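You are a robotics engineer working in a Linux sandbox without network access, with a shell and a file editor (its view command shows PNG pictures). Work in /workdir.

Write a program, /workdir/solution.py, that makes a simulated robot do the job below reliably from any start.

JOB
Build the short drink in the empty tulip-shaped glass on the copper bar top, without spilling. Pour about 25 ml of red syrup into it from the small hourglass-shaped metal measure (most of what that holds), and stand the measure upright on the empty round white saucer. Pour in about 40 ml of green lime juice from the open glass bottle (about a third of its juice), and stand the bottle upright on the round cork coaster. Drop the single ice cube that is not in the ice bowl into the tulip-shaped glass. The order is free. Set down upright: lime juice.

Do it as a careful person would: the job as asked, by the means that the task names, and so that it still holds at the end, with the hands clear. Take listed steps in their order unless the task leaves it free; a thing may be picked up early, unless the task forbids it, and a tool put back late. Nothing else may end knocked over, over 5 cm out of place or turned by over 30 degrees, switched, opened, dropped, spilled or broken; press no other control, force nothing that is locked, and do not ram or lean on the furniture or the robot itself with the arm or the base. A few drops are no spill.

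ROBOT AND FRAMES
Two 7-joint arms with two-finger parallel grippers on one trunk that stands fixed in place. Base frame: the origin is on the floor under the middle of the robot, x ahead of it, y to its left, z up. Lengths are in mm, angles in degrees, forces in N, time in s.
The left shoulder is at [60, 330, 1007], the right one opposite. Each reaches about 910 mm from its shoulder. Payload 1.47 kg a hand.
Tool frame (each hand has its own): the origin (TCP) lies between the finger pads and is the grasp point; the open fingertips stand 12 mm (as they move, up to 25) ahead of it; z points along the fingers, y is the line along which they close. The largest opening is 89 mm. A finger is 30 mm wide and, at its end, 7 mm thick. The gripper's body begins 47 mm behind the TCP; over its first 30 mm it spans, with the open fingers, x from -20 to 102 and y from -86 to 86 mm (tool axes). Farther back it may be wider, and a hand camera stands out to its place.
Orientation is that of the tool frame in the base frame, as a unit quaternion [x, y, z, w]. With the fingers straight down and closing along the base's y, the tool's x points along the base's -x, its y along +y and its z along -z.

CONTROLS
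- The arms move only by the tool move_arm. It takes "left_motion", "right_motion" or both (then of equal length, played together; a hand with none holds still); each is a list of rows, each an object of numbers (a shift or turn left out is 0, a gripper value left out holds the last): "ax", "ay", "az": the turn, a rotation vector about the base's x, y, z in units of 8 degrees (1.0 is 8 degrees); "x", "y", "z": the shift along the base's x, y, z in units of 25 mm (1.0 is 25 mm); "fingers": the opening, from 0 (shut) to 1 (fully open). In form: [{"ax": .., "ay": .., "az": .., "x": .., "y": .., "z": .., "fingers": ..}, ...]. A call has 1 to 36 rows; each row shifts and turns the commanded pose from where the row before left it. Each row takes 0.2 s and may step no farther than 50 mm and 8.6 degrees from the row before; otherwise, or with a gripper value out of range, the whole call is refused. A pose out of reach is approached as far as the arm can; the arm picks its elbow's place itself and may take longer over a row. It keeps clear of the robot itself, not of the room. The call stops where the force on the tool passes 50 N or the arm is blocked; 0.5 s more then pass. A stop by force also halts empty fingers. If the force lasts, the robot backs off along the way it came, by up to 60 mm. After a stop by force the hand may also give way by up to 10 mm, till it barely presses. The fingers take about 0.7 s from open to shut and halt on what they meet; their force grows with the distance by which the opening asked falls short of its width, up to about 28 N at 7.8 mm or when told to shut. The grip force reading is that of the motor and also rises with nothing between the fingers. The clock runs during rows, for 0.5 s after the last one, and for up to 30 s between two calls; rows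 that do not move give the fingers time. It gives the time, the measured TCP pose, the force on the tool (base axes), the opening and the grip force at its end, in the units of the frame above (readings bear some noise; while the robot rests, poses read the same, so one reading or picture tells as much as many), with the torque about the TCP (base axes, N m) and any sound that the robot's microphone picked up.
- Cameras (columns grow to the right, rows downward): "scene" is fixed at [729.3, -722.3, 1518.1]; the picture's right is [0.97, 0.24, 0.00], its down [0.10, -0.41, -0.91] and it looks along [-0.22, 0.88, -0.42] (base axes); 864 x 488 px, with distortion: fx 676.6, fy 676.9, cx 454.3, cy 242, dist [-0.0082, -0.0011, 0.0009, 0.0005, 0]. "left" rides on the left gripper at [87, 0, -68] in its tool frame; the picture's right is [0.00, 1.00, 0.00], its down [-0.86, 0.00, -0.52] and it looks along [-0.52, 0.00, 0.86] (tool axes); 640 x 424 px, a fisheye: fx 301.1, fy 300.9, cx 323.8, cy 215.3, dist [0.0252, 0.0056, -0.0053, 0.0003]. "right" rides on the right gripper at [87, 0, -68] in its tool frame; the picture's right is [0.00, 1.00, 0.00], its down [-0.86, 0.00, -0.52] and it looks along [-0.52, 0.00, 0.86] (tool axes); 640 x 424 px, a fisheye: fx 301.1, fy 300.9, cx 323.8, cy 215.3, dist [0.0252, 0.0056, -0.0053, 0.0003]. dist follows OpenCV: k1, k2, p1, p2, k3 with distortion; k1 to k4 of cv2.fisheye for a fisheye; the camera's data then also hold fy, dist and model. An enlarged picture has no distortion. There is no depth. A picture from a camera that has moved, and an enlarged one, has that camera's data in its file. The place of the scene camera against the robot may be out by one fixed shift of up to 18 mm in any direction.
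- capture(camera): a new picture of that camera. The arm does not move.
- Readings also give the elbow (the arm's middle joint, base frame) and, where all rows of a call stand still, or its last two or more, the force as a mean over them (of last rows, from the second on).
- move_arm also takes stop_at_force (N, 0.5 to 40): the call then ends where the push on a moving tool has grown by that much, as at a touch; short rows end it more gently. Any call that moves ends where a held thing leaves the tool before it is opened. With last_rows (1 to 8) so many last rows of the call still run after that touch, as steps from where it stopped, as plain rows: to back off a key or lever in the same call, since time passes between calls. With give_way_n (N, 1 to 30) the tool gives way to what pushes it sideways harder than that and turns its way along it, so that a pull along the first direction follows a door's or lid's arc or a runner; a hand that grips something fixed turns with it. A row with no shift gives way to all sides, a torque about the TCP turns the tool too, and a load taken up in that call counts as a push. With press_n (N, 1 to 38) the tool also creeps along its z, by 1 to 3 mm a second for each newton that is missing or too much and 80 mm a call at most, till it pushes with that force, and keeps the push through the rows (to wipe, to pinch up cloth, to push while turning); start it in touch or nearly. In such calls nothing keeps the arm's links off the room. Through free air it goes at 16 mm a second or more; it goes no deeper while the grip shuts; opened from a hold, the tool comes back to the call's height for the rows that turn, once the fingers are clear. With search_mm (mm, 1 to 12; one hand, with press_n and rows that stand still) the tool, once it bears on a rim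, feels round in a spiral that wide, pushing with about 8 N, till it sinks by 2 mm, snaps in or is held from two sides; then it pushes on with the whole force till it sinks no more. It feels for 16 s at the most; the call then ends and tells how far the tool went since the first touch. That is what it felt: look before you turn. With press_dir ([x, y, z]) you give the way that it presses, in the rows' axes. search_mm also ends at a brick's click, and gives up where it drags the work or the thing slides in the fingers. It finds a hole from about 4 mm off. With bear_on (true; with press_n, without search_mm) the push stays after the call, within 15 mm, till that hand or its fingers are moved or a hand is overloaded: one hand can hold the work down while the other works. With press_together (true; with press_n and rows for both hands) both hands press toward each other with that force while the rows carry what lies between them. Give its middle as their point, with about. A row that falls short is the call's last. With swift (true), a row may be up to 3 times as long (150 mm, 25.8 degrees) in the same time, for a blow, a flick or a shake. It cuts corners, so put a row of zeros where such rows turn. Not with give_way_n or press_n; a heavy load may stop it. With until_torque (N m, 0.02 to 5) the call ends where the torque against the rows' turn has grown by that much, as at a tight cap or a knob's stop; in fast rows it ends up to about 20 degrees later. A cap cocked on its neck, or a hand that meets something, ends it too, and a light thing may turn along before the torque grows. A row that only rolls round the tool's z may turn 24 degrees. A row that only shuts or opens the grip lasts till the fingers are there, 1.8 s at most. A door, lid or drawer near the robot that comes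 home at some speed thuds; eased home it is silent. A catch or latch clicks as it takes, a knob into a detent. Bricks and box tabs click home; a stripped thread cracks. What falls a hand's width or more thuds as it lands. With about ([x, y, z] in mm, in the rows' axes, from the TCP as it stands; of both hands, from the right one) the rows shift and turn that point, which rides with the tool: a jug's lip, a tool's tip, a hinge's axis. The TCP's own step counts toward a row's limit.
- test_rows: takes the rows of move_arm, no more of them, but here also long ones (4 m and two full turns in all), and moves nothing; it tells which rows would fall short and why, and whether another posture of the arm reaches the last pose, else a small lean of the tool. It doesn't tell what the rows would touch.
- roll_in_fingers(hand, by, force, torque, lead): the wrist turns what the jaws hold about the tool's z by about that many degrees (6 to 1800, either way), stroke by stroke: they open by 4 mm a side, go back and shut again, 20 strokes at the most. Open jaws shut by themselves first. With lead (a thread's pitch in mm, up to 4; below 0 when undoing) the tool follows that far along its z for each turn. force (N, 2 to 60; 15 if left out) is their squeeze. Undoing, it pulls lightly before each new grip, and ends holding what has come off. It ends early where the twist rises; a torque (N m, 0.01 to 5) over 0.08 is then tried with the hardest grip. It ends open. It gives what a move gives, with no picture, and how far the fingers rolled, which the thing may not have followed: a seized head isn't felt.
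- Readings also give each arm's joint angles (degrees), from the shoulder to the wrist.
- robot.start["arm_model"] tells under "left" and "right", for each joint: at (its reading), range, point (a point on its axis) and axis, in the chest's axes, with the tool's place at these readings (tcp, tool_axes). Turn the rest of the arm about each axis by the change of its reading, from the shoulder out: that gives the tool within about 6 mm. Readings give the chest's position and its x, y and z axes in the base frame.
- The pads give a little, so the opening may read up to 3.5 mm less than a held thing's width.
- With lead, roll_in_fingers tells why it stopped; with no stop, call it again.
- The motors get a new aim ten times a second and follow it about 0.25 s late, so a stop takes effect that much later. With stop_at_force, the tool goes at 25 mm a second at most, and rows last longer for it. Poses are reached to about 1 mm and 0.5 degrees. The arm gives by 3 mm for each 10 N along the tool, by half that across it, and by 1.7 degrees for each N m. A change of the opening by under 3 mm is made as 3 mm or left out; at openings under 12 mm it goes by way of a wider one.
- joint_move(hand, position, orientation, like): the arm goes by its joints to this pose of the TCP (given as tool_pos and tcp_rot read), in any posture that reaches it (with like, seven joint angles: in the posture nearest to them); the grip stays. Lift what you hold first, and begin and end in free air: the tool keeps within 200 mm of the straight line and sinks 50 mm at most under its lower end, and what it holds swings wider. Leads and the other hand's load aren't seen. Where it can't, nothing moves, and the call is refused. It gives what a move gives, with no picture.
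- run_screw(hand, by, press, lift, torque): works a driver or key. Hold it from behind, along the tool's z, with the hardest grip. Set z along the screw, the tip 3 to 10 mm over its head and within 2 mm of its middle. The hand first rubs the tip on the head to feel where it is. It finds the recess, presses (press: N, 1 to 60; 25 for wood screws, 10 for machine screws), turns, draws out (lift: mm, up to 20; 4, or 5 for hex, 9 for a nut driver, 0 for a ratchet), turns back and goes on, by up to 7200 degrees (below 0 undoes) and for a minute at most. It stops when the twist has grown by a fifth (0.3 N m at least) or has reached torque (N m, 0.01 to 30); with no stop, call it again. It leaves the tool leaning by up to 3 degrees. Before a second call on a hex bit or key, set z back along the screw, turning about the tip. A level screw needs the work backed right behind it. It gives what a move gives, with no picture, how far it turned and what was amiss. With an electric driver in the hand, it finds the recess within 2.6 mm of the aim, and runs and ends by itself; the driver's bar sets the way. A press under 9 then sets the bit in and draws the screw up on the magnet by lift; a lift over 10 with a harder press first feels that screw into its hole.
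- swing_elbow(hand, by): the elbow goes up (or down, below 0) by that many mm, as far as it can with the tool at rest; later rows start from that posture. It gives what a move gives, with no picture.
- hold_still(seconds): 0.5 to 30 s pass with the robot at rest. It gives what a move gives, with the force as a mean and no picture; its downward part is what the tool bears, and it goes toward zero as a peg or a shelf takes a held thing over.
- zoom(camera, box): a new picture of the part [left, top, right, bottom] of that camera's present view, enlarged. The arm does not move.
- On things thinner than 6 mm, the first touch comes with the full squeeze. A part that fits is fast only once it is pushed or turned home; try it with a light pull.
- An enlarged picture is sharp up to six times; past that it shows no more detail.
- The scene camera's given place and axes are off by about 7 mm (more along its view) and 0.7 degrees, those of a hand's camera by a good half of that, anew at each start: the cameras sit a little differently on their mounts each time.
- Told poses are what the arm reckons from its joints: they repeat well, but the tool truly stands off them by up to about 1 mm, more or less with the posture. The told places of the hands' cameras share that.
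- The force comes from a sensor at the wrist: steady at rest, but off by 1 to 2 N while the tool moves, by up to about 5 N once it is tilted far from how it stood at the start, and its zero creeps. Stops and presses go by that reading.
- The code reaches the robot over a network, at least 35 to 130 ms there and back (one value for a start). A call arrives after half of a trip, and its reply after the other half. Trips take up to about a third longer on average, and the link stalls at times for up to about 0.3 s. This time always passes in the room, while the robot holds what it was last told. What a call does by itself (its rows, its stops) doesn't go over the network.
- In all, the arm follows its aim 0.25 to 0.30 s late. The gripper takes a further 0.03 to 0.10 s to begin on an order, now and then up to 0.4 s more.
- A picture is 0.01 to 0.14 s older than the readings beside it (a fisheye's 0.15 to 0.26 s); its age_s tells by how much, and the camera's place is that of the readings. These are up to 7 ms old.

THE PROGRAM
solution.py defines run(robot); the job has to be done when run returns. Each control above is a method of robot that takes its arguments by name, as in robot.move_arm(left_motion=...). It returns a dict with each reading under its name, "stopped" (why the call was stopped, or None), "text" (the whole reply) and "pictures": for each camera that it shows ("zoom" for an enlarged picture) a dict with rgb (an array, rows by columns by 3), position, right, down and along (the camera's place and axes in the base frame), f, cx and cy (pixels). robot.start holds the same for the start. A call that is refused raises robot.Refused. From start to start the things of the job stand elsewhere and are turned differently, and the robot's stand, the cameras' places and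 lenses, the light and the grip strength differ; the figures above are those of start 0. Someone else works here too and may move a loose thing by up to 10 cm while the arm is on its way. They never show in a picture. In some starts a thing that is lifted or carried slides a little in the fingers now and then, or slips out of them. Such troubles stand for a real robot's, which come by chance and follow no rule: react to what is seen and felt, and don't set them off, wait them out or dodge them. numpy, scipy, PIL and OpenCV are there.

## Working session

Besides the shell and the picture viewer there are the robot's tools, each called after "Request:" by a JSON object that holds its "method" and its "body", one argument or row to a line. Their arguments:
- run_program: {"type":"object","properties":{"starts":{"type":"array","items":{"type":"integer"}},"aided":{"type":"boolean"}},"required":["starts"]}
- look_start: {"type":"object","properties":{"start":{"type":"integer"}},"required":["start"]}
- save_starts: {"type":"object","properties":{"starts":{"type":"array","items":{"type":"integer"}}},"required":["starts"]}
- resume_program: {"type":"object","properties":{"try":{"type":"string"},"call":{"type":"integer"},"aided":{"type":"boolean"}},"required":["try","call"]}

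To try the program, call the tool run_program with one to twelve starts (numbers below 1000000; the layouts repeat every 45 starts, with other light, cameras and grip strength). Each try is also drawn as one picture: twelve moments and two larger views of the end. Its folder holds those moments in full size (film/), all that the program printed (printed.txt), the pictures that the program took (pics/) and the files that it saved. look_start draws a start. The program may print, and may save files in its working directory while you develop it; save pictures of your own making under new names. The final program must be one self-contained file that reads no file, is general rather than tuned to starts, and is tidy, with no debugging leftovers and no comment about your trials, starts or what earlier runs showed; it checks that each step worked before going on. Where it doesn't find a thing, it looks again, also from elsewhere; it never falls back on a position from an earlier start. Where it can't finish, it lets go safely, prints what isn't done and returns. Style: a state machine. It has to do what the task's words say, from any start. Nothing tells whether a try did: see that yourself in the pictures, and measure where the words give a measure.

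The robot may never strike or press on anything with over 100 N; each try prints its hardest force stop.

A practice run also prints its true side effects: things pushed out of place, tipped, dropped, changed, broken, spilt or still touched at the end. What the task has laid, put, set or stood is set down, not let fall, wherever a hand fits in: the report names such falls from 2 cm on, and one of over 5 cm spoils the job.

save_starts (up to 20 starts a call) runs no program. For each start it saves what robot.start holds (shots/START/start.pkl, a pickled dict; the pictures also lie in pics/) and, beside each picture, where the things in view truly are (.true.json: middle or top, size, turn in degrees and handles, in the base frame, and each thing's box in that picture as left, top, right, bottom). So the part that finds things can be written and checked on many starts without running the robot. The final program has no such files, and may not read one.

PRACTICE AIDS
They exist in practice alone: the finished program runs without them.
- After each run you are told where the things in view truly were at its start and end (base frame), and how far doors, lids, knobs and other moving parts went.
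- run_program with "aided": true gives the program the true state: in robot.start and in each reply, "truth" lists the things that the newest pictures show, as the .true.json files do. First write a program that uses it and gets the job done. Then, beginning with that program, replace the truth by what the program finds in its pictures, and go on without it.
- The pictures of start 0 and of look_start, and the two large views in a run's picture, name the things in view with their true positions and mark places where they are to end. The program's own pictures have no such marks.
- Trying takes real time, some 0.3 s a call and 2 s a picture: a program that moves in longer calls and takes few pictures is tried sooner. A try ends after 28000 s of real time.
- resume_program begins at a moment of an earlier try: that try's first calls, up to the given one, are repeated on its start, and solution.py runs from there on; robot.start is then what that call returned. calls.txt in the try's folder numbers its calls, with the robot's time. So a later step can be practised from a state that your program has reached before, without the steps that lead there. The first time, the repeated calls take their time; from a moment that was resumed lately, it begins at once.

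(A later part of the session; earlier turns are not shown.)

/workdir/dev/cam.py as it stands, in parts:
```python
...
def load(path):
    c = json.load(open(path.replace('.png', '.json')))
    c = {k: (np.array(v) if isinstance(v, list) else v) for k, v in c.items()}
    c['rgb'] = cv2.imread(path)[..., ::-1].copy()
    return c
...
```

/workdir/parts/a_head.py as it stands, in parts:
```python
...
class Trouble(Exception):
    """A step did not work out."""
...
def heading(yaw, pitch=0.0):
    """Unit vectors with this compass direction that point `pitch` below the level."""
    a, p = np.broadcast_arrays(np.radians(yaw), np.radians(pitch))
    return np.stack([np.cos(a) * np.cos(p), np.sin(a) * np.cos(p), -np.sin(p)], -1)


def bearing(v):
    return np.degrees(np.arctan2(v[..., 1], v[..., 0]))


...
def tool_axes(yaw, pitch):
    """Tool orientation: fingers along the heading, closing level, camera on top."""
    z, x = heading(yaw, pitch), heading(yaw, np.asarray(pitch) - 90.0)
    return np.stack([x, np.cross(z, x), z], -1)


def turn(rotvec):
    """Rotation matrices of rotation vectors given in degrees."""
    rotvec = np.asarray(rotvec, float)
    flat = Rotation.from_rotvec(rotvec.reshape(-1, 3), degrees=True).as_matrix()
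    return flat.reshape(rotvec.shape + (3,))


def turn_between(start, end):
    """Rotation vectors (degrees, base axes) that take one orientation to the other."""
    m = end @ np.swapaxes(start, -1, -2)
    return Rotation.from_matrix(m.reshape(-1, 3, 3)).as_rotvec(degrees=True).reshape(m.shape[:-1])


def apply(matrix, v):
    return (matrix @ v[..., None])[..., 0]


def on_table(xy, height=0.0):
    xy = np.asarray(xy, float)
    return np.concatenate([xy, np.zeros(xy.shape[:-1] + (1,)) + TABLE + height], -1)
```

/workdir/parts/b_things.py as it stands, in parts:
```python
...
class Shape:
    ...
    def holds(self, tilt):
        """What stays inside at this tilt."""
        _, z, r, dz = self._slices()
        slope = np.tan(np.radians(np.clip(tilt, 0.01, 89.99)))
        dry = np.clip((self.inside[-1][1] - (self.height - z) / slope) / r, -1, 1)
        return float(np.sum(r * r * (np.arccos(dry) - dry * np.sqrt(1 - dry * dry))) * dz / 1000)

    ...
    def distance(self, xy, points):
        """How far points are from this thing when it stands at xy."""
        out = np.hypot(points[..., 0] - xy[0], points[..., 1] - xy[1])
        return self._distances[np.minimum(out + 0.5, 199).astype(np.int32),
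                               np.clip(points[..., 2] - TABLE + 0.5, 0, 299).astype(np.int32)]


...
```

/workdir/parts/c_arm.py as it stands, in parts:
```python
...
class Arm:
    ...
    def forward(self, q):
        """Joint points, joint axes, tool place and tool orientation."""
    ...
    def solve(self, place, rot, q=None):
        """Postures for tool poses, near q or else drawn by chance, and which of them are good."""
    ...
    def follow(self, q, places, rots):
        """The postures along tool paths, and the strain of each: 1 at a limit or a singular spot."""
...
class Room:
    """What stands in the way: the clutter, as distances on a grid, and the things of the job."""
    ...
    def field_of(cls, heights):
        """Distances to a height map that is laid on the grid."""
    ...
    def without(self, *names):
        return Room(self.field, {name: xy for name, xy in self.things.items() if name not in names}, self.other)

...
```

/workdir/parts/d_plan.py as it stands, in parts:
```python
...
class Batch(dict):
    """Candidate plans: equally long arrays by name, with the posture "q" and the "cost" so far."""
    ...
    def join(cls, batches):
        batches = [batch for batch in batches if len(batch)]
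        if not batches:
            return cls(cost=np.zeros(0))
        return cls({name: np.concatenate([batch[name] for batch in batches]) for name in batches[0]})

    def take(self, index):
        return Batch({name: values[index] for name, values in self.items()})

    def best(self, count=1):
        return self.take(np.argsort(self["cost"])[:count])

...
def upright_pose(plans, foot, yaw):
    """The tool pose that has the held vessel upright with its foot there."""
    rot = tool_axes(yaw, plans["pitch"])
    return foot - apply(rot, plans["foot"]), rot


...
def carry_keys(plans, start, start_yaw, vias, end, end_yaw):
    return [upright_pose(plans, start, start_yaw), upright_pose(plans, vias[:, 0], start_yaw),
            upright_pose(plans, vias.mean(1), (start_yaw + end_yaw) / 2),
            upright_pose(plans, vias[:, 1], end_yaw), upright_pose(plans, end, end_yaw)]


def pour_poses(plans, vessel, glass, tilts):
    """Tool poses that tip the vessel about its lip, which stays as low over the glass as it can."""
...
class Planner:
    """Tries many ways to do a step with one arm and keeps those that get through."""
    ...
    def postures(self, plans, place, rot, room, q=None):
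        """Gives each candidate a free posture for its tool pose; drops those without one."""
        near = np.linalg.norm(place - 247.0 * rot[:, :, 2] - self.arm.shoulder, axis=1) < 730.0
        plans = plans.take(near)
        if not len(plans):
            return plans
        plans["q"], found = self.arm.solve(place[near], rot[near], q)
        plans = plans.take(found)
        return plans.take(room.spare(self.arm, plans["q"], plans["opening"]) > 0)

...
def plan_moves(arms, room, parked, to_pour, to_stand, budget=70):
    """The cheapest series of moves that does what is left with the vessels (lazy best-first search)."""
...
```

View /workdir/start0/pics/000_scene.png

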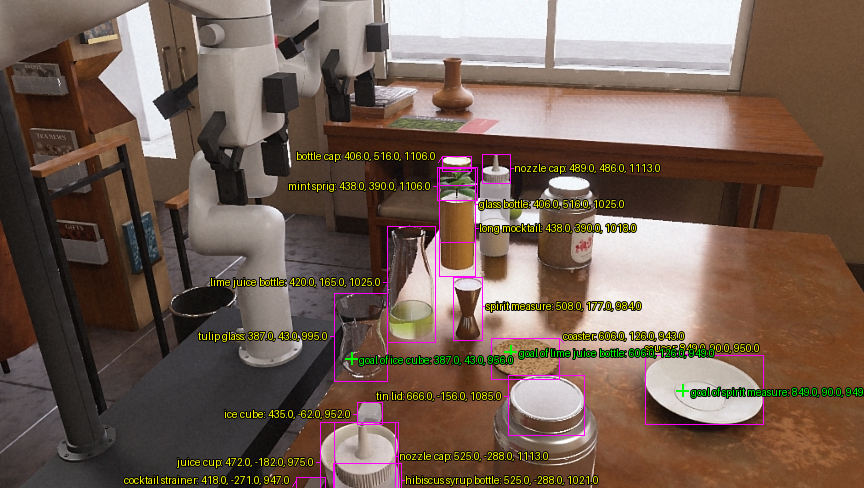

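```bash
cd /workdir; cat runs/006_start25/calls.txt | head -20; cat runs/006_start25/printed.txt | tail -40; ls runs/005_start1/pics | head -40; cat solution.py | tail -60
```

```text
1 0.1 s zoom
2 0.1 s zoom
3 0.2 s zoom
4 0.3 s zoom
5 0.3 s zoom
6 0.4 s zoom
7 8.4 s joint_move
8 8.4 s capture
9 8.5 s capture
10 12.8 s joint_move
11 12.8 s capture
12 12.9 s capture
13 14.8 s joint_move
14 14.8 s capture
15 14.9 s capture
16 18.0 s joint_move
17 18.0 s capture
18 18.1 s capture
19 19.6 s joint_move
20 19.6 s capture
joint_move real 0.9 clock 78.4 stopped None []
   want [ -73.  -15.   63.   93.  -89.   77. -164.] got [-71.7, -14.1, 63.0, 92.4, -89.5, 78.6, -163.7] []
capture real 0.7 clock None stopped None ['scene']
capture real 0.7 clock None stopped None ['right']
joint_move real 0.9 clock 80.8 stopped None []
   want [ -63.    8.   55.   89. -164.  129. -164.] got [-59.1, 7.2, 50.6, 89.2, -162.1, 128.7, -163.0] []
capture real 0.7 clock None stopped None ['scene']
capture real 0.7 clock None stopped None ['right']
joint_move real 1.0 clock 83.2 stopped None []
   want [ -72.   14.  121.  105. -164.  126. -164.] got [-75.5, 12.1, 122.7, 104.6, -161.3, 125.4, -162.0] []
capture real 0.8 clock None stopped None ['scene']
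capture real 0.6 clock None stopped None ['right']
joint_move real 0.6 clock 84.8 stopped None []
   want [-116.    9.  123.   87. -130.  134. -164.] got [-112.9, 10.0, 121.4, 87.1, -131.3, 135.0, -163.9] []
capture real 0.7 clock None stopped None ['scene']
capture real 0.6 clock None stopped None ['right']
joint_move real 0.6 clock 86.2 stopped None []
   want [-143.   -3.  145.   76. -149.  117. -164.] got [-129.9, -3.9, 131.1, 76.0, -146.7, 117.0, -162.8] []
capture real 0.7 clock None stopped None ['scene']
capture real 0.6 clock None stopped None ['right']
joint_move real 1.6 clock 90.0 stopped None []
   want [-125.   -0.  108.   73. -164.  -30. -164.] got [-117.8, -0.2, 101.1, 73.1, -163.9, -29.4, -163.1] []
capture real 0.7 clock None stopped None ['scene']
capture real 0.6 clock None stopped None ['right']
joint_move real 1.1 clock 92.3 stopped None []
   want [-164.    1.  126.  108. -164.   42. -160.] got [-150.5, 1.9, 113.8, 108.1, -163.6, 42.2, -160.6] []
capture real 0.8 clock None stopped None ['scene']
capture real 0.6 clock None stopped None ['right']
joint_move real 1.6 clock 95.7 stopped None []
   want [-110.   15.  133.  107. -145.   75.  -41.] got [-104.5, 16.6, 129.6, 107.6, -145.7, 75.6, -43.1] []
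capture real 0.7 clock None stopped None ['scene']
capture real 0.6 clock None stopped None ['right']
joint_move real 0.8 clock 97.8 stopped None []
   want [-123.  -20.  132.   72. -164.  136.  -12.] got [-122.9, -19.9, 130.8, 71.5, -162.7, 135.9, -11.7] []
capture real 0.7 clock None stopped None ['scene']
capture real 0.6 clock None stopped None ['right']
joint_move real 0.7 clock 99.6 stopped None []
   want [-145.  -32.  128.   77. -164.  135.  -53.] got [-140.9, -35.6, 119.7, 76.2, -155.6, 133.0, -49.5] []
capture real 0.8 clock None stopped None ['scene']
capture real 0.6 clock None stopped None ['right']
000_left.json
000_left.png
000_right.json
000_right.png
000_scene.json
000_scene.png
002_zoom.json
002_zoom.png
003_right.json
003_right.png
005_zoom.json
005_zoom.png
006_right.json
006_right.png
009_zoom.json
009_zoom.png
010_right.json
010_right.png
012_zoom.json
012_zoom.png
013_right.json
013_right.png
015_zoom.json
015_zoom.png
016_right.json
016_right.png
020_zoom.json
020_zoom.png
026_scene.json
026_scene.png
028_scene.json
028_scene.png
030_scene.json
030_scene.png
032_scene.json
032_scene.png
034_scene.json
034_scene.png
036_scene.json
036_scene.png
        u, v = x*s, y*s
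    else:
        u, v = x/z, y/z
        if m == 'radial':
            k1, k2, p1, p2, k3 = c['dist']; r2 = u*u+v*v; s = 1+k1*r2+k2*r2**2+k3*r2**3
            u, v = u*s+2*p1*u*v+p2*(r2+2*u*u), v*s+p1*(r2+2*v*v)+2*p2*u*v
    return np.stack([c['f']*u+c['cx'], c.get('fy', c['f'])*v+c['cy']], -1)
def rect(c, o, a, b, ar, br, s=4, grid=10):
    A, B = np.meshgrid(np.arange(ar[0], ar[1], 1/s), np.arange(br[1], br[0], -1/s))
    uv = project(c, np.array(o) + A[..., None]*np.array(a) + B[..., None]*np.array(b)).astype(np.float32)
    im = cv2.remap(c['rgb'][..., ::-1].copy(), uv[..., 0], uv[..., 1], cv2.INTER_CUBIC)
    if grid:
        g = im.copy()
        for x in range(int(np.ceil(ar[0]/grid))*grid, int(ar[1]), grid):
            X = int(round((x-ar[0])*s)); cv2.line(g, (X, 0), (X, im.shape[0]), (0,255,255) if x % (5*grid) == 0 else (0,255,0), 1)
            if x % (2*grid) == 0: cv2.putText(im, str(x), (X+1, 10), 0, 0.35, (0,255,255)); cv2.putText(g, str(x), (X+1, 10), 0, 0.35, (0,255,255))
        for y in range(int(np.ceil(br[0]/grid))*grid, int(br[1]), grid):
            Y = int(round((br[1]-y)*s)); cv2.line(g, (0, Y), (im.shape[1], Y), (0,255,255) if y % (5*grid) == 0 else (0,255,0), 1)
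            if y % (2*grid) == 0: cv2.putText(im, str(y), (0, Y-1), 0, 0.35, (0,255,255)); cv2.putText(g, str(y), (0, Y-1), 0, 0.35, (0,255,255))
        im = cv2.addWeighted(im, 0.65, g, 0.35, 0)
    return im

def run(robot):
    b = Bot(robot)
    K = {h: Kin(robot.start['arm_model'][h], np.array(robot.start['chest position'])) for h in ('left', 'right')}
    sc = robot.start['pictures']['scene']
    for t in robot.start['truth']:
        if t['name'] in ('tulip glass','spirit measure','lime juice bottle','ice cube','coaster','saucer'):
            u, v = project(sc, t['centre']); r = max(42, sc['f']*max(t['size'])*0.65/np.linalg.norm(sc['position']-t['centre']))
            b.call('zoom', camera='scene', box=[u-r, v-r, u+r, v+r])
    def jm(h, q):
        _, _, _, t, R = K[h].frames(q)
        r = b.call('joint_move', hand=h, position=t[0].tolist(), orientation=Rot.from_matrix(R[0]).as_quat().tolist(), like=np.degrees(q).tolist())
        print('   want', np.degrees(q).round(), 'got', r[h+'_joint angles'], [x for x in r['text'].split('\n') if not x.startswith(('right_','chest','left_','clock'))])
    def ok(h, q0, q1):
        Q = q0 + np.linspace(0, 1, 20)[:, None]*(q1-q0)
        P, A, R, t, Rt = K[h].frames(Q)
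        X = np.concatenate([P[:, 2:], t[:, None]], 1)
        return X[..., 2].min() > 1235 and X[..., 1].min() > 60 and X[:, 2:, 0].min() > 150
    q = np.radians(b.last['right_joint angles'])
    qs, e = K['right'].ik(q, np.array([[450, -350, 1400.]]), (tool_rot(100, -25))[None])
    print(np.degrees(qs), e)
    rng = np.random.default_rng(0)
    Q, e = K['right'].ik(q+rng.normal(0, 0.8, (200, 7)), np.array([[480, -300, 1420.]]), (tool_rot(105, -20))[None])
    P = K['right'].frames(Q)[0]
    c = np.abs(Q-q).sum(1) + 100*(e > 1) + 100*(P[:, 3, 2] < 1220)
    try: jm('right', Q[np.argmin(c)])
    except robot.Refused as ex: print(ex)
    log = []
    k = K['left']
    for i in range(60):
        q = np.radians(b.last['left_joint angles'])
        for j in range(20000):
            q1 = np.clip(q + rng.normal(0, 1, 7)*[.7, .4, .9, .7, 1.2, 1, 1.2], k.lo+.2, k.hi-.2)
            if q1[3] < 2.0 and q1[5] < 2.4 and ok('left', q, q1) and k.frames(q1)[0][0, 4, 2] < 1480 and k.frames(q1)[0][0, 4, 0] > 300: break
        else: break
        try: jm('left', q1)
        except robot.Refused as ex: print('refused', ex); continue
        log.append((b.last['left_joint angles'], b.call('capture', camera='scene')['pictures']['scene'], b.call('capture', camera='right')['pictures']['right']))
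    pickle.dump((robot.start['arm_model'], log), open('sil.pkl', 'wb'))
```

```bash
cd /workdir; cat > parts/e_rig.py <<'EOF'
# ---------------------------------------------------------------- moving the robot

CAMERA_AT = np.array([87.0, 0.0, -68.0])
CAMERA_AXES = np.array([[0.0, 1.0, 0.0], [-0.857, 0.0, -0.515], [-0.515, 0.0, 0.857]])    # right, down, along


@dataclass(frozen=True)
class Pace:
    """Limits of a move; a degree of turn counts for `lever` mm."""
    speed: float
    acceleration: float
    lever: float


BRISK, CAREFUL, BRIMFUL = Pace(200.0, 600.0, 6.0), Pace(70.0, 250.0, 4.0), Pace(130.0, 200.0, 5.0)


def joint_route(arm, room, start, goal, opening):
    """Postures that lead from start to goal by free, straight joint moves; None if none are found."""
    ends = room.spare(arm, np.array([start, goal]), opening)
    least = min(ends.min() - 1.0, 0.0)

    def price(a, b, steps=24):
        a, b = np.broadcast_arrays(a, b)
        spare = room.spare(arm, a[:, None] + np.linspace(0, 1, steps)[:, None] * (b - a)[:, None], opening)
        length = np.linalg.norm((b - a) * [1.5, 1.5, 1.0, 1.0, 0.5, 0.6, 0.3], axis=1)
        return np.where(spare.min(1) > least, length * (1 + 6.0 * np.exp(-spare / 15.0).mean(1)) + 0.1, np.inf)

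    for spread in (0.3, 0.5, 0.8):
        share = arm.rng.choice([0.0, 0.25, 0.5, 0.75, 1.0], (500, 1))
        vias = start + share * (goal - start) + arm.rng.normal(0, spread, (500, 7)) * arm.rng.uniform(0.2, 1, (500, 1))
        vias = np.clip(vias, arm.low + 0.15, arm.high - 0.15)
        vias = np.r_[[start, goal], vias[room.spare(arm, vias, opening) > 20.0][:200]]
        out, home = price(start, vias), price(vias, goal)
        out[0] = home[1] = 0.0
        apart = np.linalg.norm(vias[:, None] - vias, axis=-1)
        first, last = np.unravel_index(np.argsort((out[:, None] + apart + home).ravel())[:300], apart.shape)
        total = out[first] + np.where(first == last, 0.0, price(vias[first], vias[last])) + home[last]
        for i in np.argsort(total)[:10]:
            route = np.array([start, vias[first[i]], vias[last[i]], goal])
            if np.isfinite(total[i]) and np.isfinite(price(route[:-1], route[1:], 160)).all():
                return route
    return None


class Rig:
    """The robot with its latest readings, and moves that are smooth and checked."""

    ROW_TIME, MOST_ROWS = 0.2, 36

    def __init__(self, robot):
        self.robot, self.state, self.rng = robot, dict(robot.start), np.random.default_rng(0)
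        chest = np.array(robot.start["chest position"])
        self.arms = {hand: Arm(robot.start["arm_model"][hand], chest, self.rng) for hand in HANDS}

    def call(self, control, **arguments):
        try:
            reply = getattr(self.robot, control)(**arguments)
        except self.robot.Refused as refusal:
            raise Trouble(f"{control} was refused: {refusal}")
        self.state.update(reply)
        return reply

    def pose(self, hand):
        return np.array(self.state[f"{hand}_tool_pos"]), Rotation.from_quat(self.state[f"{hand}_tcp_rot"]).as_matrix()

    def joints(self, hand):
        return np.radians(self.state[f"{hand}_joint angles"])

    def opening(self, hand):
        return self.state[f"{hand}_grip_width"]

    def outline(self, hand):
        return self.arms[hand].outline(self.joints(hand))

    def weight(self, hand, seconds=2.0):
        """The downward force on the tool, with the sensor's offset."""
        return -self.call("hold_still", seconds=seconds)[f"{hand}_mean force"][2]

    def play(self, hand, places, rots, **options):
        """One row to each of these tool poses; tells why the call stopped, if it did."""
        place, rot = self.pose(hand)
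        shifts = np.diff(np.r_[[place], places], axis=0) / 25.0
        turns = turn_between(np.r_[[rot], rots[:-1]], rots) / 8.0
        rows = [dict(zip(("x", "y", "z", "ax", "ay", "az"), row)) for row in np.c_[shifts, turns].tolist()]
        return self.call("move_arm", **{f"{hand}_motion": rows}, **options)["stopped"]

    def glide(self, hand, places, rots, pace):
        """Moves through these tool poses, easing in at the start and out at the end."""
        place, rot = self.pose(hand)
        places, rots = np.r_[[place], places], np.r_[[rot], rots]
        shifts, turns = np.diff(places, axis=0), turn_between(rots[:-1], rots[1:])
        marks = np.r_[0, np.cumsum(np.sqrt((shifts ** 2 + (pace.lever * turns) ** 2).sum(1)) + 1e-6)]
        parts = int(marks[-1] * 1.5 / pace.speed / (self.ROW_TIME * self.MOST_ROWS)) + 1
        length = marks[-1] / parts
        seconds = max(1.5 * length / pace.speed, np.sqrt(6.0 * length / pace.acceleration))
        s = np.linspace(0, 1, int(np.clip(np.ceil(seconds / self.ROW_TIME), 1, self.MOST_ROWS)) + 1)[1:]
        for part in range(parts):
            at = np.interp((part + s * s * (3 - 2 * s)) * length, marks, np.arange(len(marks)))
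            leg = np.minimum(at.astype(int), len(shifts) - 1)
            share = (at - leg)[:, None]
            path = places[leg] + share * shifts[leg], turn(share * turns[leg]) @ rots[leg]
            stopped = self.play(hand, *path)
            place, rot = self.pose(hand)
            if stopped or np.linalg.norm(place - path[0][-1]) > 5.0 or np.linalg.norm(turn_between(rot, path[1][-1])) > 3.0:
                raise Trouble(f"the {hand} arm did not get through: {stopped or 'out of reach'}")

    def shift(self, hand, by, pace):
        place, rot = self.pose(hand)
        self.glide(hand, [place + by], [rot], pace)

    def fingers(self, hand, *openings):
        """Takes the fingers through these openings, one to a row."""
        rows = [{"fingers": float(np.clip(opening / MAX_OPENING, 0, 1))} for opening in openings]
        self.call("move_arm", **{f"{hand}_motion": rows})

    def travel(self, hand, goal, room):
        """Takes the empty hand to a posture, by short joint moves along a free route."""
        arm = self.arms[hand]
        for _ in range(3):
            route = joint_route(arm, room, self.joints(hand), goal, self.opening(hand))
            if route is None:
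                break
            stops = [a + share * (b - a) for a, b in zip(route, route[1:])
                     for share in np.linspace(0, 1, int(np.ceil(np.abs((b - a) / self.JOINT_STEP).max())) + 1)[1:]]
            if all(self.joint_step(hand, q) for q in stops):
                return
        raise Trouble(f"no free way for the {hand} arm")

    JOINT_STEP = np.radians([30.0, 30.0, 30.0, 30.0, 40.0, 40.0, 60.0])

    def joint_step(self, hand, q):
        """One joint move; tells whether the arm took the posture that was asked for."""
        arm = self.arms[hand]
        points, _, place, rot = arm.forward(q)
        stopped = self.call("joint_move", hand=hand, position=place.tolist(), like=np.degrees(q).tolist(),
                            orientation=Rotation.from_matrix(rot).as_quat().tolist())["stopped"]
        if stopped:
            raise Trouble(f"the {hand} arm was stopped: {stopped}")
        reached = self.joints(hand)
        return np.abs(reached - q).max() < 0.6 and np.linalg.norm(arm.forward(reached)[0] - points, axis=1).max() < 45.0
EOF
python3 - <<'EOF'
import pickle,numpy as np
d=pickle.load(open('/workdir/shots/0/start.pkl','rb'))
print([k for k in d]); 
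p=d['pictures']['left']; print({k:v for k,v in p.items() if k!='rgb'})
print(d['arm_model']['left'])
EOF
cat shots/0/pics/000_scene.true.json | head -c 1500
```

```text
['stopped', 'text', 'clock', 'left_tool_pos', 'left_tcp_rot', 'left_wrist_force', 'left_moment', 'left_grip_width', 'left_gripper_force', 'left_joint angles', 'left_elbow', 'right_tool_pos', 'right_tcp_rot', 'right_wrist_force', 'right_moment', 'right_grip_width', 'right_gripper_force', 'right_joint angles', 'right_elbow', 'chest position', 'chest axes', 'pictures', 'arm_model']
{'position': array([ 234.1,  223.6, 1347.5]), 'right': array([-1.2e-03,  1.0e+00, -3.0e-04]), 'down': array([0.8551, 0.0011, 0.5184]), 'along': array([ 5.184e-01,  5.000e-04, -8.551e-01]), 'f': 301.1, 'cx': 323.8, 'cy': 215.3, 'fy': 300.9, 'dist': array([ 0.0252,  0.0056, -0.0053,  0.0003]), 'model': 'fisheye', 'age_s': 0.153}
{'at': [75.43, -27.98, -28.66, 83.31, -15.2, 120.73, -138.22], 'range': [[-175.0, 175.0], [-116.0, 118.0], [-175.0, 175.0], [-3.0, 181.0], [-175.0, 175.0], [-95.0, 178.0], [-175.0, 175.0]], 'point': [[60.0, 330.0, 0.0], [60.0, 330.0, 0.0], [25.4, 463.0, 258.8], [60.0, 430.0, 280.4], [264.5, 274.7, 519.9], [264.5, 274.7, 519.9], [321.3, 224.0, 423.0]], 'axis': [[0.0, 0.0, -1.0], [0.9678, 0.2516, 0.0], [0.118, -0.4541, -0.8831], [0.7427, 0.6307, -0.225], [-0.6409, 0.5722, -0.5117], [0.6658, 0.7461, 0.0003], [-0.0008, 0.0003, 1.0]], 'slides': [False, False, False, False, False, False, False], 'tcp': [321.4, 224.0, 273.2], 'tool_axes': [[-1.0, -0.0006, -0.0008], [-0.0006, 1.0, -0.0003], [0.0008, -0.0003, -1.0]]}
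{"time_s": 0.0, "things": [{"name": "spirit measure", "centre": [508.0, 177.0, 984.0], "size": [44.0, 42.0, 88.0], "yaw": 177.0, "tilt": 0, "foot_top_z": [940.0, 1028.0], "box": [453, 277, 482, 340]}, {"name": "tulip glass", "centre": [387.0, 43.0, 995.0], "size": [70.0, 70.0, 110.0], "yaw": -2.0, "tilt": 0, "foot_top_z": [940.0, 1050.0], "box": [334, 293, 387, 381]}, {"name": "saucer", "centre": [849.0, 90.0, 950.0], "size": [150.0, 148.0, 20.0], "yaw": -63.0, "tilt": 0, "foot_top_z": [940.0, 960.0], "box": [645, 355, 763, 424]}, {"name": "lime juice bottle", "centre": [420.0, 165.0, 1025.0], "size": [71.0, 71.0, 169.0], "yaw": -62.0, "tilt": 0, "foot_top_z": [940.0, 1109.0], "box": [387, 226, 435, 342]}, {"name": "coaster", "centre": [606.0, 126.0, 943.0], "size": [100.0, 100.0, 6.0], "yaw": -75.0, "tilt": 0, "foot_top_z": [940.0, 946.0], "box": [491, 338, 559, 379]}, {"name": "ice cube", "centre": [435.0, -62.0, 952.0], "size": [26.0, 26.0, 25.0], "yaw": 4.0, "tilt": 0, "foot_top_z": [940.0, 965.0], "box": [357, 402, 382, 424]}, {"name": "mint sprig", "centre": [438.0, 390.0, 1106.0], "size": [101.0, 91.0, 58.0], "yaw": 64.0, "tilt": 2, "foot_top_z": [1074.0, 1137.0], "box": [437, 167, 477, 200]}, {"name": "long mocktail", "centre": [438.0, 390.0, 1018.0], "size": [63.0, 63.0, 156.0], "yaw": 90.0, "tilt": 0, "foot_top_z": [940.0, 1096.0], "box": [439, 185, 475, 276]}, {"name": "nozzle cap", "centre": [525.0, -288.0, 1113.0], "size": [51.0, 50.0, 46.0], "yaw": 90.0, "tilt":
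```

```bash
cd /workdir; cat >> parts/e_rig.py <<'EOF'


def camera_postures(arm, room, q, eyes, gaze_yaw, gaze_pitch, roll, cost):
    """Free postures, the best first, that put the hand's camera at one of these places and directions."""
    rot = turn(roll[:, None] * heading(gaze_yaw, gaze_pitch)) @ tool_axes(gaze_yaw, gaze_pitch - CAMERA_DIP)
    place = eyes - rot @ CAMERA_AT
    plans, planner = Batch(cost=cost, eye=eyes, opening=np.full(len(cost), MAX_OPENING)), Planner(arm, room)
    plans = Batch.join([planner.postures(plans, place, rot, room)]
                       + [planner.postures(plans, place, rot, room, np.tile(q, (len(cost), 1)))])
    if len(plans):
        play = np.minimum(plans["q"] - arm.low, arm.high - plans["q"]).min(1)
        plans["cost"] = (plans["cost"] + np.linalg.norm(plans["q"] - q, axis=1) + np.exp((0.2 - play) / 0.15)
                         + 3.0 * np.exp(-room.spare(arm, plans["q"], MAX_OPENING) / 20.0))
    return plans.best(5)
EOF
sed -i 's/^CAMERA_AT = .*/CAMERA_AT = np.array([87.0, 0.0, -68.0])\nCAMERA_DIP = 31.0       # the hand camera looks this much below the fingers/' parts/e_rig.py
cat > dev/build.py <<'EOF'
import sys,glob
# usage: build.py [dev files...]  -> solution.py
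parts=[p for p in sorted(glob.glob('parts/*.py'))]
skip=[a[1:] for a in sys.argv[1:] if a.startswith('-')]
src=''.join(open(p).read().rstrip('\n')+'\n\n\n' for p in parts if p.split('/')[1][0] not in skip).rstrip('\n')+'\n'
for f in sys.argv[1:]:
    if not f.startswith('-'): src+='\n\n'+open(f).read()
open('solution.py','w').write(src); compile(src,'solution.py','exec'); print(len(src.split('\n')),'lines')
EOF
cat > dev/x_common.py <<'EOF'
import pickle, time
NAMES = {'glass':'tulip glass','measure':'spirit measure','bottle':'lime juice bottle','cube':'ice cube','coaster':'coaster','saucer':'saucer'}
LOG = open('log.txt', 'w'); T0 = time.time()
np.set_printoptions(precision=1, suppress=True, linewidth=200)
def log(*a):
    print('%5.0f' % (time.time()-T0), *a, file=LOG, flush=True)
TRUTH = {}
def note_truth(r):
    for t in r.get('truth', []):
        key = t['name'] if t['name'] in NAMES.values() else (t['name'], round(t['centre'][0], -1), round(t['centre'][1], -1))
        TRUTH[key] = t
_call = Rig.call
NCALL = [0]
def call(self, control, **k):
    r = _call(self, control, **k); note_truth(r); NCALL[0] += 1
    extra = [x for x in r['text'].split('\n') if x and not x.startswith(('right_', 'chest', 'left_', 'clock')) and control not in ('capture', 'zoom')]
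    if extra or r.get('stopped'): log('   #', NCALL[0], control, r.get('stopped'), extra)
    return r
Rig.call = call
def true_room():
    things = {k: np.array(TRUTH[v]['centre'][:2]) for k, v in NAMES.items()}
    H = np.zeros((len(Room.GRID[0]), len(Room.GRID[1])))
    for k, t in TRUTH.items():
        if isinstance(k, tuple) and t['foot_top_z'][1] > TABLE:
            c = t['centre']; r = max(t['size'][:2])/2
            H = np.maximum(H, (t['foot_top_z'][1]-TABLE)*(np.hypot(Room.GRID[0][:, None]-c[0], Room.GRID[1]-c[1]) < r+3))
    return Room(Room.field_of(H), things)
OTHER = dict(left='right', right='left')
def survey(rig, xs=(420, 570, 720), ys=(140, 420)):
    H = np.zeros((len(Room.GRID[0]), len(Room.GRID[1]))); H[Room.GRID[0] > TABLE_FRONT] = 215
    field = Room.field_of(H); views = []
    def go(hand, eye, pitch, yaw=None):
        arm = rig.arms[hand]; n = 200; rng = rig.rng
        room = Room(field, {}, rig.outline(OTHER[hand]))
        off = rng.normal(0, 1, (n, 6))*rng.uniform(0, 1, (n, 1))
        y0 = bearing(eye-arm.shoulder)*0.5 if yaw is None else yaw
        p = camera_postures(arm, room, rig.joints(hand), eye+off[:, :3]*[25, 25, 15], y0+off[:, 3]*20, pitch+off[:, 4]*6, off[:, 5]*8, 0.3*(off**2).sum(1))
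        if not len(p): log('no posture', hand, eye); return False
        t = time.time(); rig.travel(hand, p['q'][0], room)
        log('view', hand, eye, p['eye'][0], np.degrees(p['q'][0]), 'got', np.degrees(rig.joints(hand)), 'c%.1f' % p['cost'][0], '%.0fs' % (time.time()-t), NCALL)
        return True
    def snap(hand):
        pic = rig.call('capture', camera=hand)['pictures'][hand]
        views.append(dict(pic, hand=hand, pose=rig.pose(hand), joints={h: rig.joints(h) for h in HANDS}))
    for hand in HANDS:
        views.append(dict(rig.robot.start['pictures'][hand], hand=hand, pose=rig.pose(hand), joints={h: rig.joints(h) for h in HANDS}))
    order = sorted(HANDS, key=lambda h: abs(rig.pose(h)[0][1]))
    for hand in order[::-1]:
        s = 1 if hand == 'left' else -1
        if go(hand, np.array([xs[0], s*(ys[1]+60), 1380.]), 68): snap(hand)
    for hand in HANDS:
        s = 1 if hand == 'left' else -1
        for x, y in [(x, ys[0]) for x in xs]+[(x, ys[1]) for x in xs[:0:-1]]:
            if go(hand, np.array([x, s*y, 1370.]), np.interp(x, [420, 720], [70, 92])): snap(hand)
        go(hand, np.array([300, s*560, 1400.]), 75, 0)
    return views
EOF
cat > dev/x_pour.py <<'EOF'
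def zoom_at(rig, cam, point, half):
    pic = rig.state['pictures'][cam] if cam in rig.state['pictures'] else None
    if cam == 'scene':
        pic = rig.robot.start['pictures']['scene']; X = np.array([pic['right'], pic['down'], pic['along']]) @ (point-pic['position'])
        u, v = pic['f']*X[:2]/X[2]+[pic['cx'], pic['cy']]
    else:
        pic = rig.robot.start['pictures'][cam]; p, R = rig.pose(cam); X = CAMERA_AXES @ (R.T @ (point-p)-CAMERA_AT)
        r = np.hypot(*X[:2]); u, v = pic['f']*np.arctan2(r, X[2])*X[:2]/r+[pic['cx'], pic['cy']]
    r = half*pic['f']/np.linalg.norm(X)
    try: return rig.call('zoom', camera=cam, box=[u-r, v-r, u+r, v+r])['pictures']['zoom']
    except Trouble as e: log(e)

def observer(rig, hand, room, glass, swept, lines_room):
    arm = rig.arms[hand]; n = 600; rng = rig.rng
    target = on_table(glass, 40)
    yaw = bearing(target-arm.shoulder)+rng.uniform(-90, 90, n); pitch = rng.uniform(12, 50, n); dist = rng.uniform(250, 520, n)
    eyes = target-dist[:, None]*heading(yaw, pitch)
    rays = target+np.linspace(0.12, 1, 30)[:, None, None]*(eyes-target)
    clear = lines_room.distance(rays).min(0)
    sw = swept.reshape(-1, 4)
    clear2 = (np.linalg.norm(rays[4::3, :, None]-sw[:, :3], axis=-1)-sw[:, 3]).min((0, 2))
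    cost = np.abs(pitch-20)/10+dist/200+4*np.exp(-clear/15)+4*np.exp(-np.maximum(clear2, -20)/20)
    p = camera_postures(arm, Room(room.field, room.things, swept), rig.joints(hand), eyes, yaw, pitch+rng.uniform(-15, 3, n), rng.normal(0, 15, n), 2*cost)
    log('observer', len(p), p['eye'][0], p['cost'][0])
    rig.travel(hand, p['q'][0], Room(room.field, room.things, rig.outline(OTHER[hand])))

def tr(name):
    t = TRUTH[NAMES[name]]; return name, t['centre'], 'tilt', t['tilt']

def run(robot):
    rig = Rig(robot); note_truth(robot.start)
    views = survey(rig); pickle.dump(views, open('survey.pkl', 'wb'))
    room = true_room(); log(room.things)
    parked = {h: rig.outline(h) for h in HANDS}; park_q = {h: rig.joints(h) for h in HANDS}
    moves = plan_moves(rig.arms, room, parked, TASKS, TASKS)
    shots = []
    for m in moves:
        hand, plan, v = m.hand, m.plan.take([0]), m.vessel; other = OTHER[hand]; arm = rig.arms[hand]
        log('MOVE', v, hand, m.pours, m.spot, {k: x[0] for k, x in plan.items()})
        rig.fingers(hand, plan['opening'][0], plan['opening'][0])
        rig.travel(hand, plan['ready_q'][0], Room(room.field, room.things, rig.outline(other)))
        foot = on_table(room.things[v]); place, rot = upright_pose(plan, foot, plan['grasp_yaw'])
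        rig.glide(hand, place+plan['way_in'], rot, CAREFUL)
        rig.call('capture', camera=hand); zoom_at(rig, hand, foot+SHAPES[v].height/2*UP, SHAPES[v].height*0.7)
        rig.glide(hand, place, rot, CAREFUL); rig.call('capture', camera=hand)
        log('at grasp', NCALL, rig.pose(hand)[0], place[0], np.degrees(rig.joints(hand)), np.degrees(plan['grasp_q'][0]), tr(v))
        w0 = rig.weight(hand)
        w = plan['width'][0]
        rig.fingers(hand, *np.arange(min(w+9, plan['opening'][0]), w-9, -3.2), 0, 0)
        rig.call('capture', camera=hand); log('closed', NCALL, rig.opening(hand), rig.state[hand+'_gripper_force'], rig.state[hand+'_wrist_force'], tr(v))
        rig.shift(hand, HOVER*UP, BRIMFUL)
        w1 = rig.weight(hand); rig.call('capture', camera=hand); log('lifted', NCALL, rig.opening(hand), 'weight %.3f' % (w1-w0), tr(v))
        at, yaw = foot+HOVER*UP, plan['grasp_yaw']
        def carry(name, end, end_yaw):
            keys = carry_keys(plan, at[None], yaw, plan[name+'_vias'], end, end_yaw)
            for ks in (keys[1:2], keys[2:4], keys[4:]):
                rig.glide(hand, np.concatenate([k[0] for k in ks]), np.concatenate([k[1] for k in ks]), BRIMFUL)
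        if m.pours:
            glass = room.things['glass']
            places, rots = pour_poses(plan, v, glass, [0.0]); end = places[:, 0]+apply(rots[:, 0], plan['foot'])
            carry('pour', end, plan['pour_yaw']); at, yaw = end[0], plan['pour_yaw']
            log('at pour', NCALL, np.degrees(rig.joints(hand)), np.degrees(plan['pour_q'][0]))
            Q, _ = arm.follow(rig.joints(hand)[None], *pour_poses(plan, v, glass, np.linspace(0, TASKS[v].most_tilt, 13)))
            observer(rig, other, room, glass, arm.outline(Q[0, ::3]), room.without('glass', v))
            rig.call('capture', camera=other)
            tilts = [0, 15, 30, 40, 50, 55, 60] if v == 'measure' else [0, 60, 70, 74, 76, 77, 78, 79, 80, 81, 82, 83, 84]
            t0 = 0; wref = None
            for t in tilts:
                places, rots = pour_poses(plan, v, glass, np.linspace(t0, t, 12)[1:]); t0 = t
                rig.glide(hand, places[0], rots[0], Pace(50., 200., 4.) if t > 60 or v == 'measure' else BRIMFUL)
                w = rig.weight(hand); wref = w if wref is None else wref
                z = zoom_at(rig, other, on_table(glass, 70), 85); z2 = zoom_at(rig, 'scene', on_table(glass, 70), 100)
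                shots.append(dict(v=v, tilt=t, w=w, z=z, scene=z2, truth=dict(TRUTH), pose=rig.pose(hand), obs=rig.pose(other)))
                log('tilt', t, NCALL, 'w %.3f' % (w-wref), 'holds %.1f' % SHAPES[v].holds(t), rig.opening(hand), tr(v))
            places, rots = pour_poses(plan, v, glass, np.linspace(t0, 0, 12)[1:]); rig.glide(hand, places[0], rots[0], BRIMFUL)
            log('back', 'w %.3f' % (rig.weight(hand)-wref))
            shots.append(dict(v=v, tilt=0, z=zoom_at(rig, other, on_table(glass, 55), 70), truth=dict(TRUTH), obs=rig.pose(other)))
            rig.travel(other, park_q[other], Room(room.field, room.things, rig.outline(hand)))
        carry('stand', plan['stand_at']+HOVER*UP, plan['stand_yaw'])
        rig.call('capture', camera=hand)
        rig.shift(hand, -(HOVER-8)*UP, CAREFUL)
        place, rot = rig.pose(hand)
        st = rig.play(hand, place-np.arange(1, 15)[:, None]*UP, np.tile(rot, (14, 1, 1)), stop_at_force=3.0)
        log('down', NCALL, st, rig.pose(hand)[0]-place, rig.state[hand+'_wrist_force'])
        w = rig.opening(hand)
        rig.fingers(hand, w+3, w+7, plan['opening'][0], plan['opening'][0])
        rig.shift(hand, plan['way_out'][0], CAREFUL); rig.call('capture', camera=hand)
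        log('left', NCALL, tr(v), plan['stand_at'])
        room.things[v] = plan['stand_at'][0, :2]
        rig.travel(hand, park_q[hand], Room(room.field, room.things, rig.outline(other)))
    pickle.dump(shots, open('shots.pkl', 'wb'))
EOF
python3 dev/build.py dev/x_common.py dev/x_pour.py
```

```text
988 lines
```

Request:
{"method": "run_program", "body": {
  "starts": [0],
  "aided": true
}}

```text
start 0: the program crashed; ended at 18 s after 13 calls; force stops 0; side effects: none; picture: runs/007_start0/film.png
truly, at the start (base frame, mm): spirit measure middle [508.0, 177.0, 984.0], turned 177.0 degrees; tulip glass middle [387.0, 43.0, 995.0], turned -2.0 degrees; saucer middle [849.0, 90.0, 950.0], turned -63.0 degrees; lime juice bottle middle [420.0, 165.0, 1025.0], turned -62.0 degrees; coaster middle [606.0, 126.0, 943.0], turned -75.0 degrees; ice cube middle [435.0, -62.0, 952.0], turned 4.0 degrees; mint sprig middle [438.0, 390.0, 1106.0], turned 64.0 degrees; long mocktail middle [438.0, 390.0, 1018.0], turned 90.0 degrees; nozzle cap middle [525.0, -288.0, 1113.0], turned 90.0 degrees; bottle cap middle [406.0, 516.0, 1106.0], turned 100.0 degrees; juice cup middle [472.0, -182.0, 975.0], turned 90.0 degrees; nozzle cap middle [489.0, 486.0, 1113.0], turned 90.0 degrees; hibiscus syrup bottle middle [525.0, -288.0, 1021.0], turned 90.0 degrees; tin lid middle [666.0, -156.0, 1085.0], turned 118.0 degrees; cocktail strainer middle [418.0, -271.0, 947.0], turned 90.0 degrees; glass bottle middle [406.0, 516.0, 1025.0], turned 100.0 degrees
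truly, at the end (base frame, mm): spirit measure middle [508.0, 177.0, 984.0], turned 177.0 degrees; tulip glass middle [387.0, 43.0, 995.0], turned -2.0 degrees; saucer middle [849.0, 90.0, 950.0], turned -63.0 degrees; lime juice bottle middle [420.0, 165.0, 1025.0], turned -62.0 degrees; coaster middle [606.0, 126.0, 943.0], turned -75.0 degrees; ice cube middle [435.0, -62.0, 952.0], turned 4.0 degrees; shaker top middle [450.0, -535.0, 1004.0], turned 90.0 degrees; shaker tin middle [515.0, -420.0, 1027.0], turned 90.0 degrees; nozzle cap middle [525.0, -288.0, 1113.0], turned 90.0 degrees; tea carafe middle [460.0, -660.0, 1065.0], turned 90.0 degrees; mint sprig middle [438.0, 390.0, 1106.0], turned 64.0 degrees; hibiscus syrup bottle middle [525.0, -288.0, 1021.0], turned 90.0 degrees; tin lid middle [666.0, -156.0, 1085.0], turned 118.0 degrees; steel straw middle [435.0, -780.0, 1043.0], turned 108.0 degrees; long mocktail middle [438.0, 390.0, 1018.0], turned 90.0 degrees; highball glass middle [630.0, -635.0, 1018.0], turned 90.0 degrees
Traceback (most recent call last):
  File "solution.py", line 928, in run
    views = survey(rig); pickle.dump(views, open('survey.pkl', 'wb'))
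  File "solution.py", line 892, in survey
    if go(hand, np.array([x, s*y, 1370.]), np.interp(x, [420, 720], [70, 92])): snap(hand)
       ~~^^^^^^^^^^^^^^^^^^^^^^^^^^^^^^^^^^^^^^^^^^^^^^^^^^^^^^^^^^^^^^^^^^^^^
  File "solution.py", line 875, in go
    p = camera_postures(arm, room, rig.joints(hand), eye+off[:, :3]*[25, 25, 15], y0+off[:, 3]*20, pitch+off[:, 4]*6, off[:, 5]*8, 0.3*(off**2).sum(1))
  File "solution.py", line 831, in camera_postures
    + [planner.postures(plans, place, rot, room, np.tile(q, (len(cost), 1)))])
       ~~~~~~~~~~~~~~~~^^^^^^^^^^^^^^^^^^^^^^^^^^^^^^^^^^^^^^^^^^^^^^^^^^^^^
  File "solution.py", line 474, in postures
    plans["q"], found = self.arm.solve(place[near], rot[near], q)
                        ~~~~~~~~~~~~~~^^^^^^^^^^^^^^^^^^^^^^^^^^^
  File "solution.py", line 268, in solve
    dq, error = self.step(q, place, rot, damping)
                ~~~~~~~~~^^^^^^^^^^^^^^^^^^^^^^^^
  File "solution.py", line 254, in step
    twist = np.cross(np.swapaxes(tool, -1, -2), np.swapaxes(rot, -1, -2)).sum(-2) / 2
            ~~~~~~~~^^^^^^^^^^^^^^^^^^^^^^^^^^^^^^^^^^^^^^^^^^^^^^^^^^^^^
ValueError: shape mismatch: objects cannot be broadcast to a single shape.  Mismatch is between arg 0 with shape (200, 3) and arg 1 with shape (171, 3).
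```

```bash
cd /workdir; python3 - <<'EOF'
import re
s=open('parts/d_plan.py').read()
s=s.replace('''        plans["q"], found = self.arm.solve(place[near], rot[near], q)''','''        seeds = None if q is None else np.tile(q, (len(plans), 1))
        plans["q"], found = self.arm.solve(place[near], rot[near], seeds)''')
s=s.replace('"""Gives each candidate a free posture for its tool pose; drops those without one."""','"""Gives each candidate a free posture for its tool pose, near q if given; drops those without one."""')
open('parts/d_plan.py','w').write(s)
s=open('parts/e_rig.py').read()
s=s.replace('''    plans = Batch.join([planner.postures(plans, place, rot, room)]
                       + [planner.postures(plans, place, rot, room, np.tile(q, (len(cost), 1)))])''','''    plans = Batch.join([planner.postures(plans, place, rot, room, near) for near in (None, q)])''')
open('parts/e_rig.py','w').write(s)
EOF
sed -i 's/= 215/= 260/' dev/x_common.py
python3 dev/build.py dev/x_common.py dev/x_pour.py
```

```text
988 lines
```

Request:
{"method": "run_program", "body": {
  "starts": [0],
  "aided": true
}}

```text
start 0: the program crashed; ended at 66 s after 47 calls; force stops 0; side effects: none; picture: runs/008_start0/film.png
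truly, at the start (base frame, mm): spirit measure middle [508.0, 177.0, 984.0], turned 177.0 degrees; tulip glass middle [387.0, 43.0, 995.0], turned -2.0 degrees; saucer middle [849.0, 90.0, 950.0], turned -63.0 degrees; lime juice bottle middle [420.0, 165.0, 1025.0], turned -62.0 degrees; coaster middle [606.0, 126.0, 943.0], turned -75.0 degrees; ice cube middle [435.0, -62.0, 952.0], turned 4.0 degrees; mint sprig middle [438.0, 390.0, 1106.0], turned 64.0 degrees; long mocktail middle [438.0, 390.0, 1018.0], turned 90.0 degrees; nozzle cap middle [525.0, -288.0, 1113.0], turned 90.0 degrees; bottle cap middle [406.0, 516.0, 1106.0], turned 100.0 degrees; juice cup middle [472.0, -182.0, 975.0], turned 90.0 degrees; nozzle cap middle [489.0, 486.0, 1113.0], turned 90.0 degrees; hibiscus syrup bottle middle [525.0, -288.0, 1021.0], turned 90.0 degrees; tin lid middle [666.0, -156.0, 1085.0], turned 118.0 degrees; cocktail strainer middle [418.0, -271.0, 947.0], turned 90.0 degrees; glass bottle middle [406.0, 516.0, 1025.0], turned 100.0 degrees
truly, at the end (base frame, mm): spirit measure middle [508.0, 177.0, 984.0], turned 177.0 degrees; tulip glass middle [387.0, 43.0, 995.0], turned -2.0 degrees; saucer middle [849.0, 90.0, 950.0], turned -63.0 degrees; lime juice bottle middle [420.0, 165.0, 1025.0], turned -62.0 degrees; coaster middle [606.0, 126.0, 943.0], turned -75.0 degrees; ice cube middle [435.0, -62.0, 952.0], turned 4.0 degrees; mint sprig middle [438.0, 390.0, 1106.0], turned 64.0 degrees; shaker top middle [450.0, -535.0, 1004.0], turned 90.0 degrees; tea carafe middle [460.0, -660.0, 1065.0], turned 90.0 degrees; nozzle cap middle [489.0, 486.0, 1113.0], turned 90.0 degrees; bottle cap middle [406.0, 516.0, 1106.0], turned 100.0 degrees; steel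 straw middle [435.0, -780.0, 1043.0], turned 108.0 degrees; steel straw middle [440.0, -788.0, 1043.0], turned -38.0 degrees; steel straw middle [414.0, -810.0, 1044.0], turned -144.0 degrees; long mocktail middle [438.0, 390.0, 1018.0], turned 90.0 degrees; shaker tin middle [515.0, -420.0, 1027.0], turned 90.0 degrees
Traceback (most recent call last):
  File "solution.py", line 937, in run
    rig.travel(hand, plan['ready_q'][0], Room(room.field, room.things, rig.outline(other)))
    ~~~~~~~~~~^^^^^^^^^^^^^^^^^^^^^^^^^^^^^^^^^^^^^^^^^^^^^^^^^^^^^^^^^^^^^^^^^^^^^^^^^^^^^
  File "solution.py", line 810, in travel
    raise Trouble(f"no free way for the {hand} arm")
<run_path>.Trouble: no free way for the left arm
```

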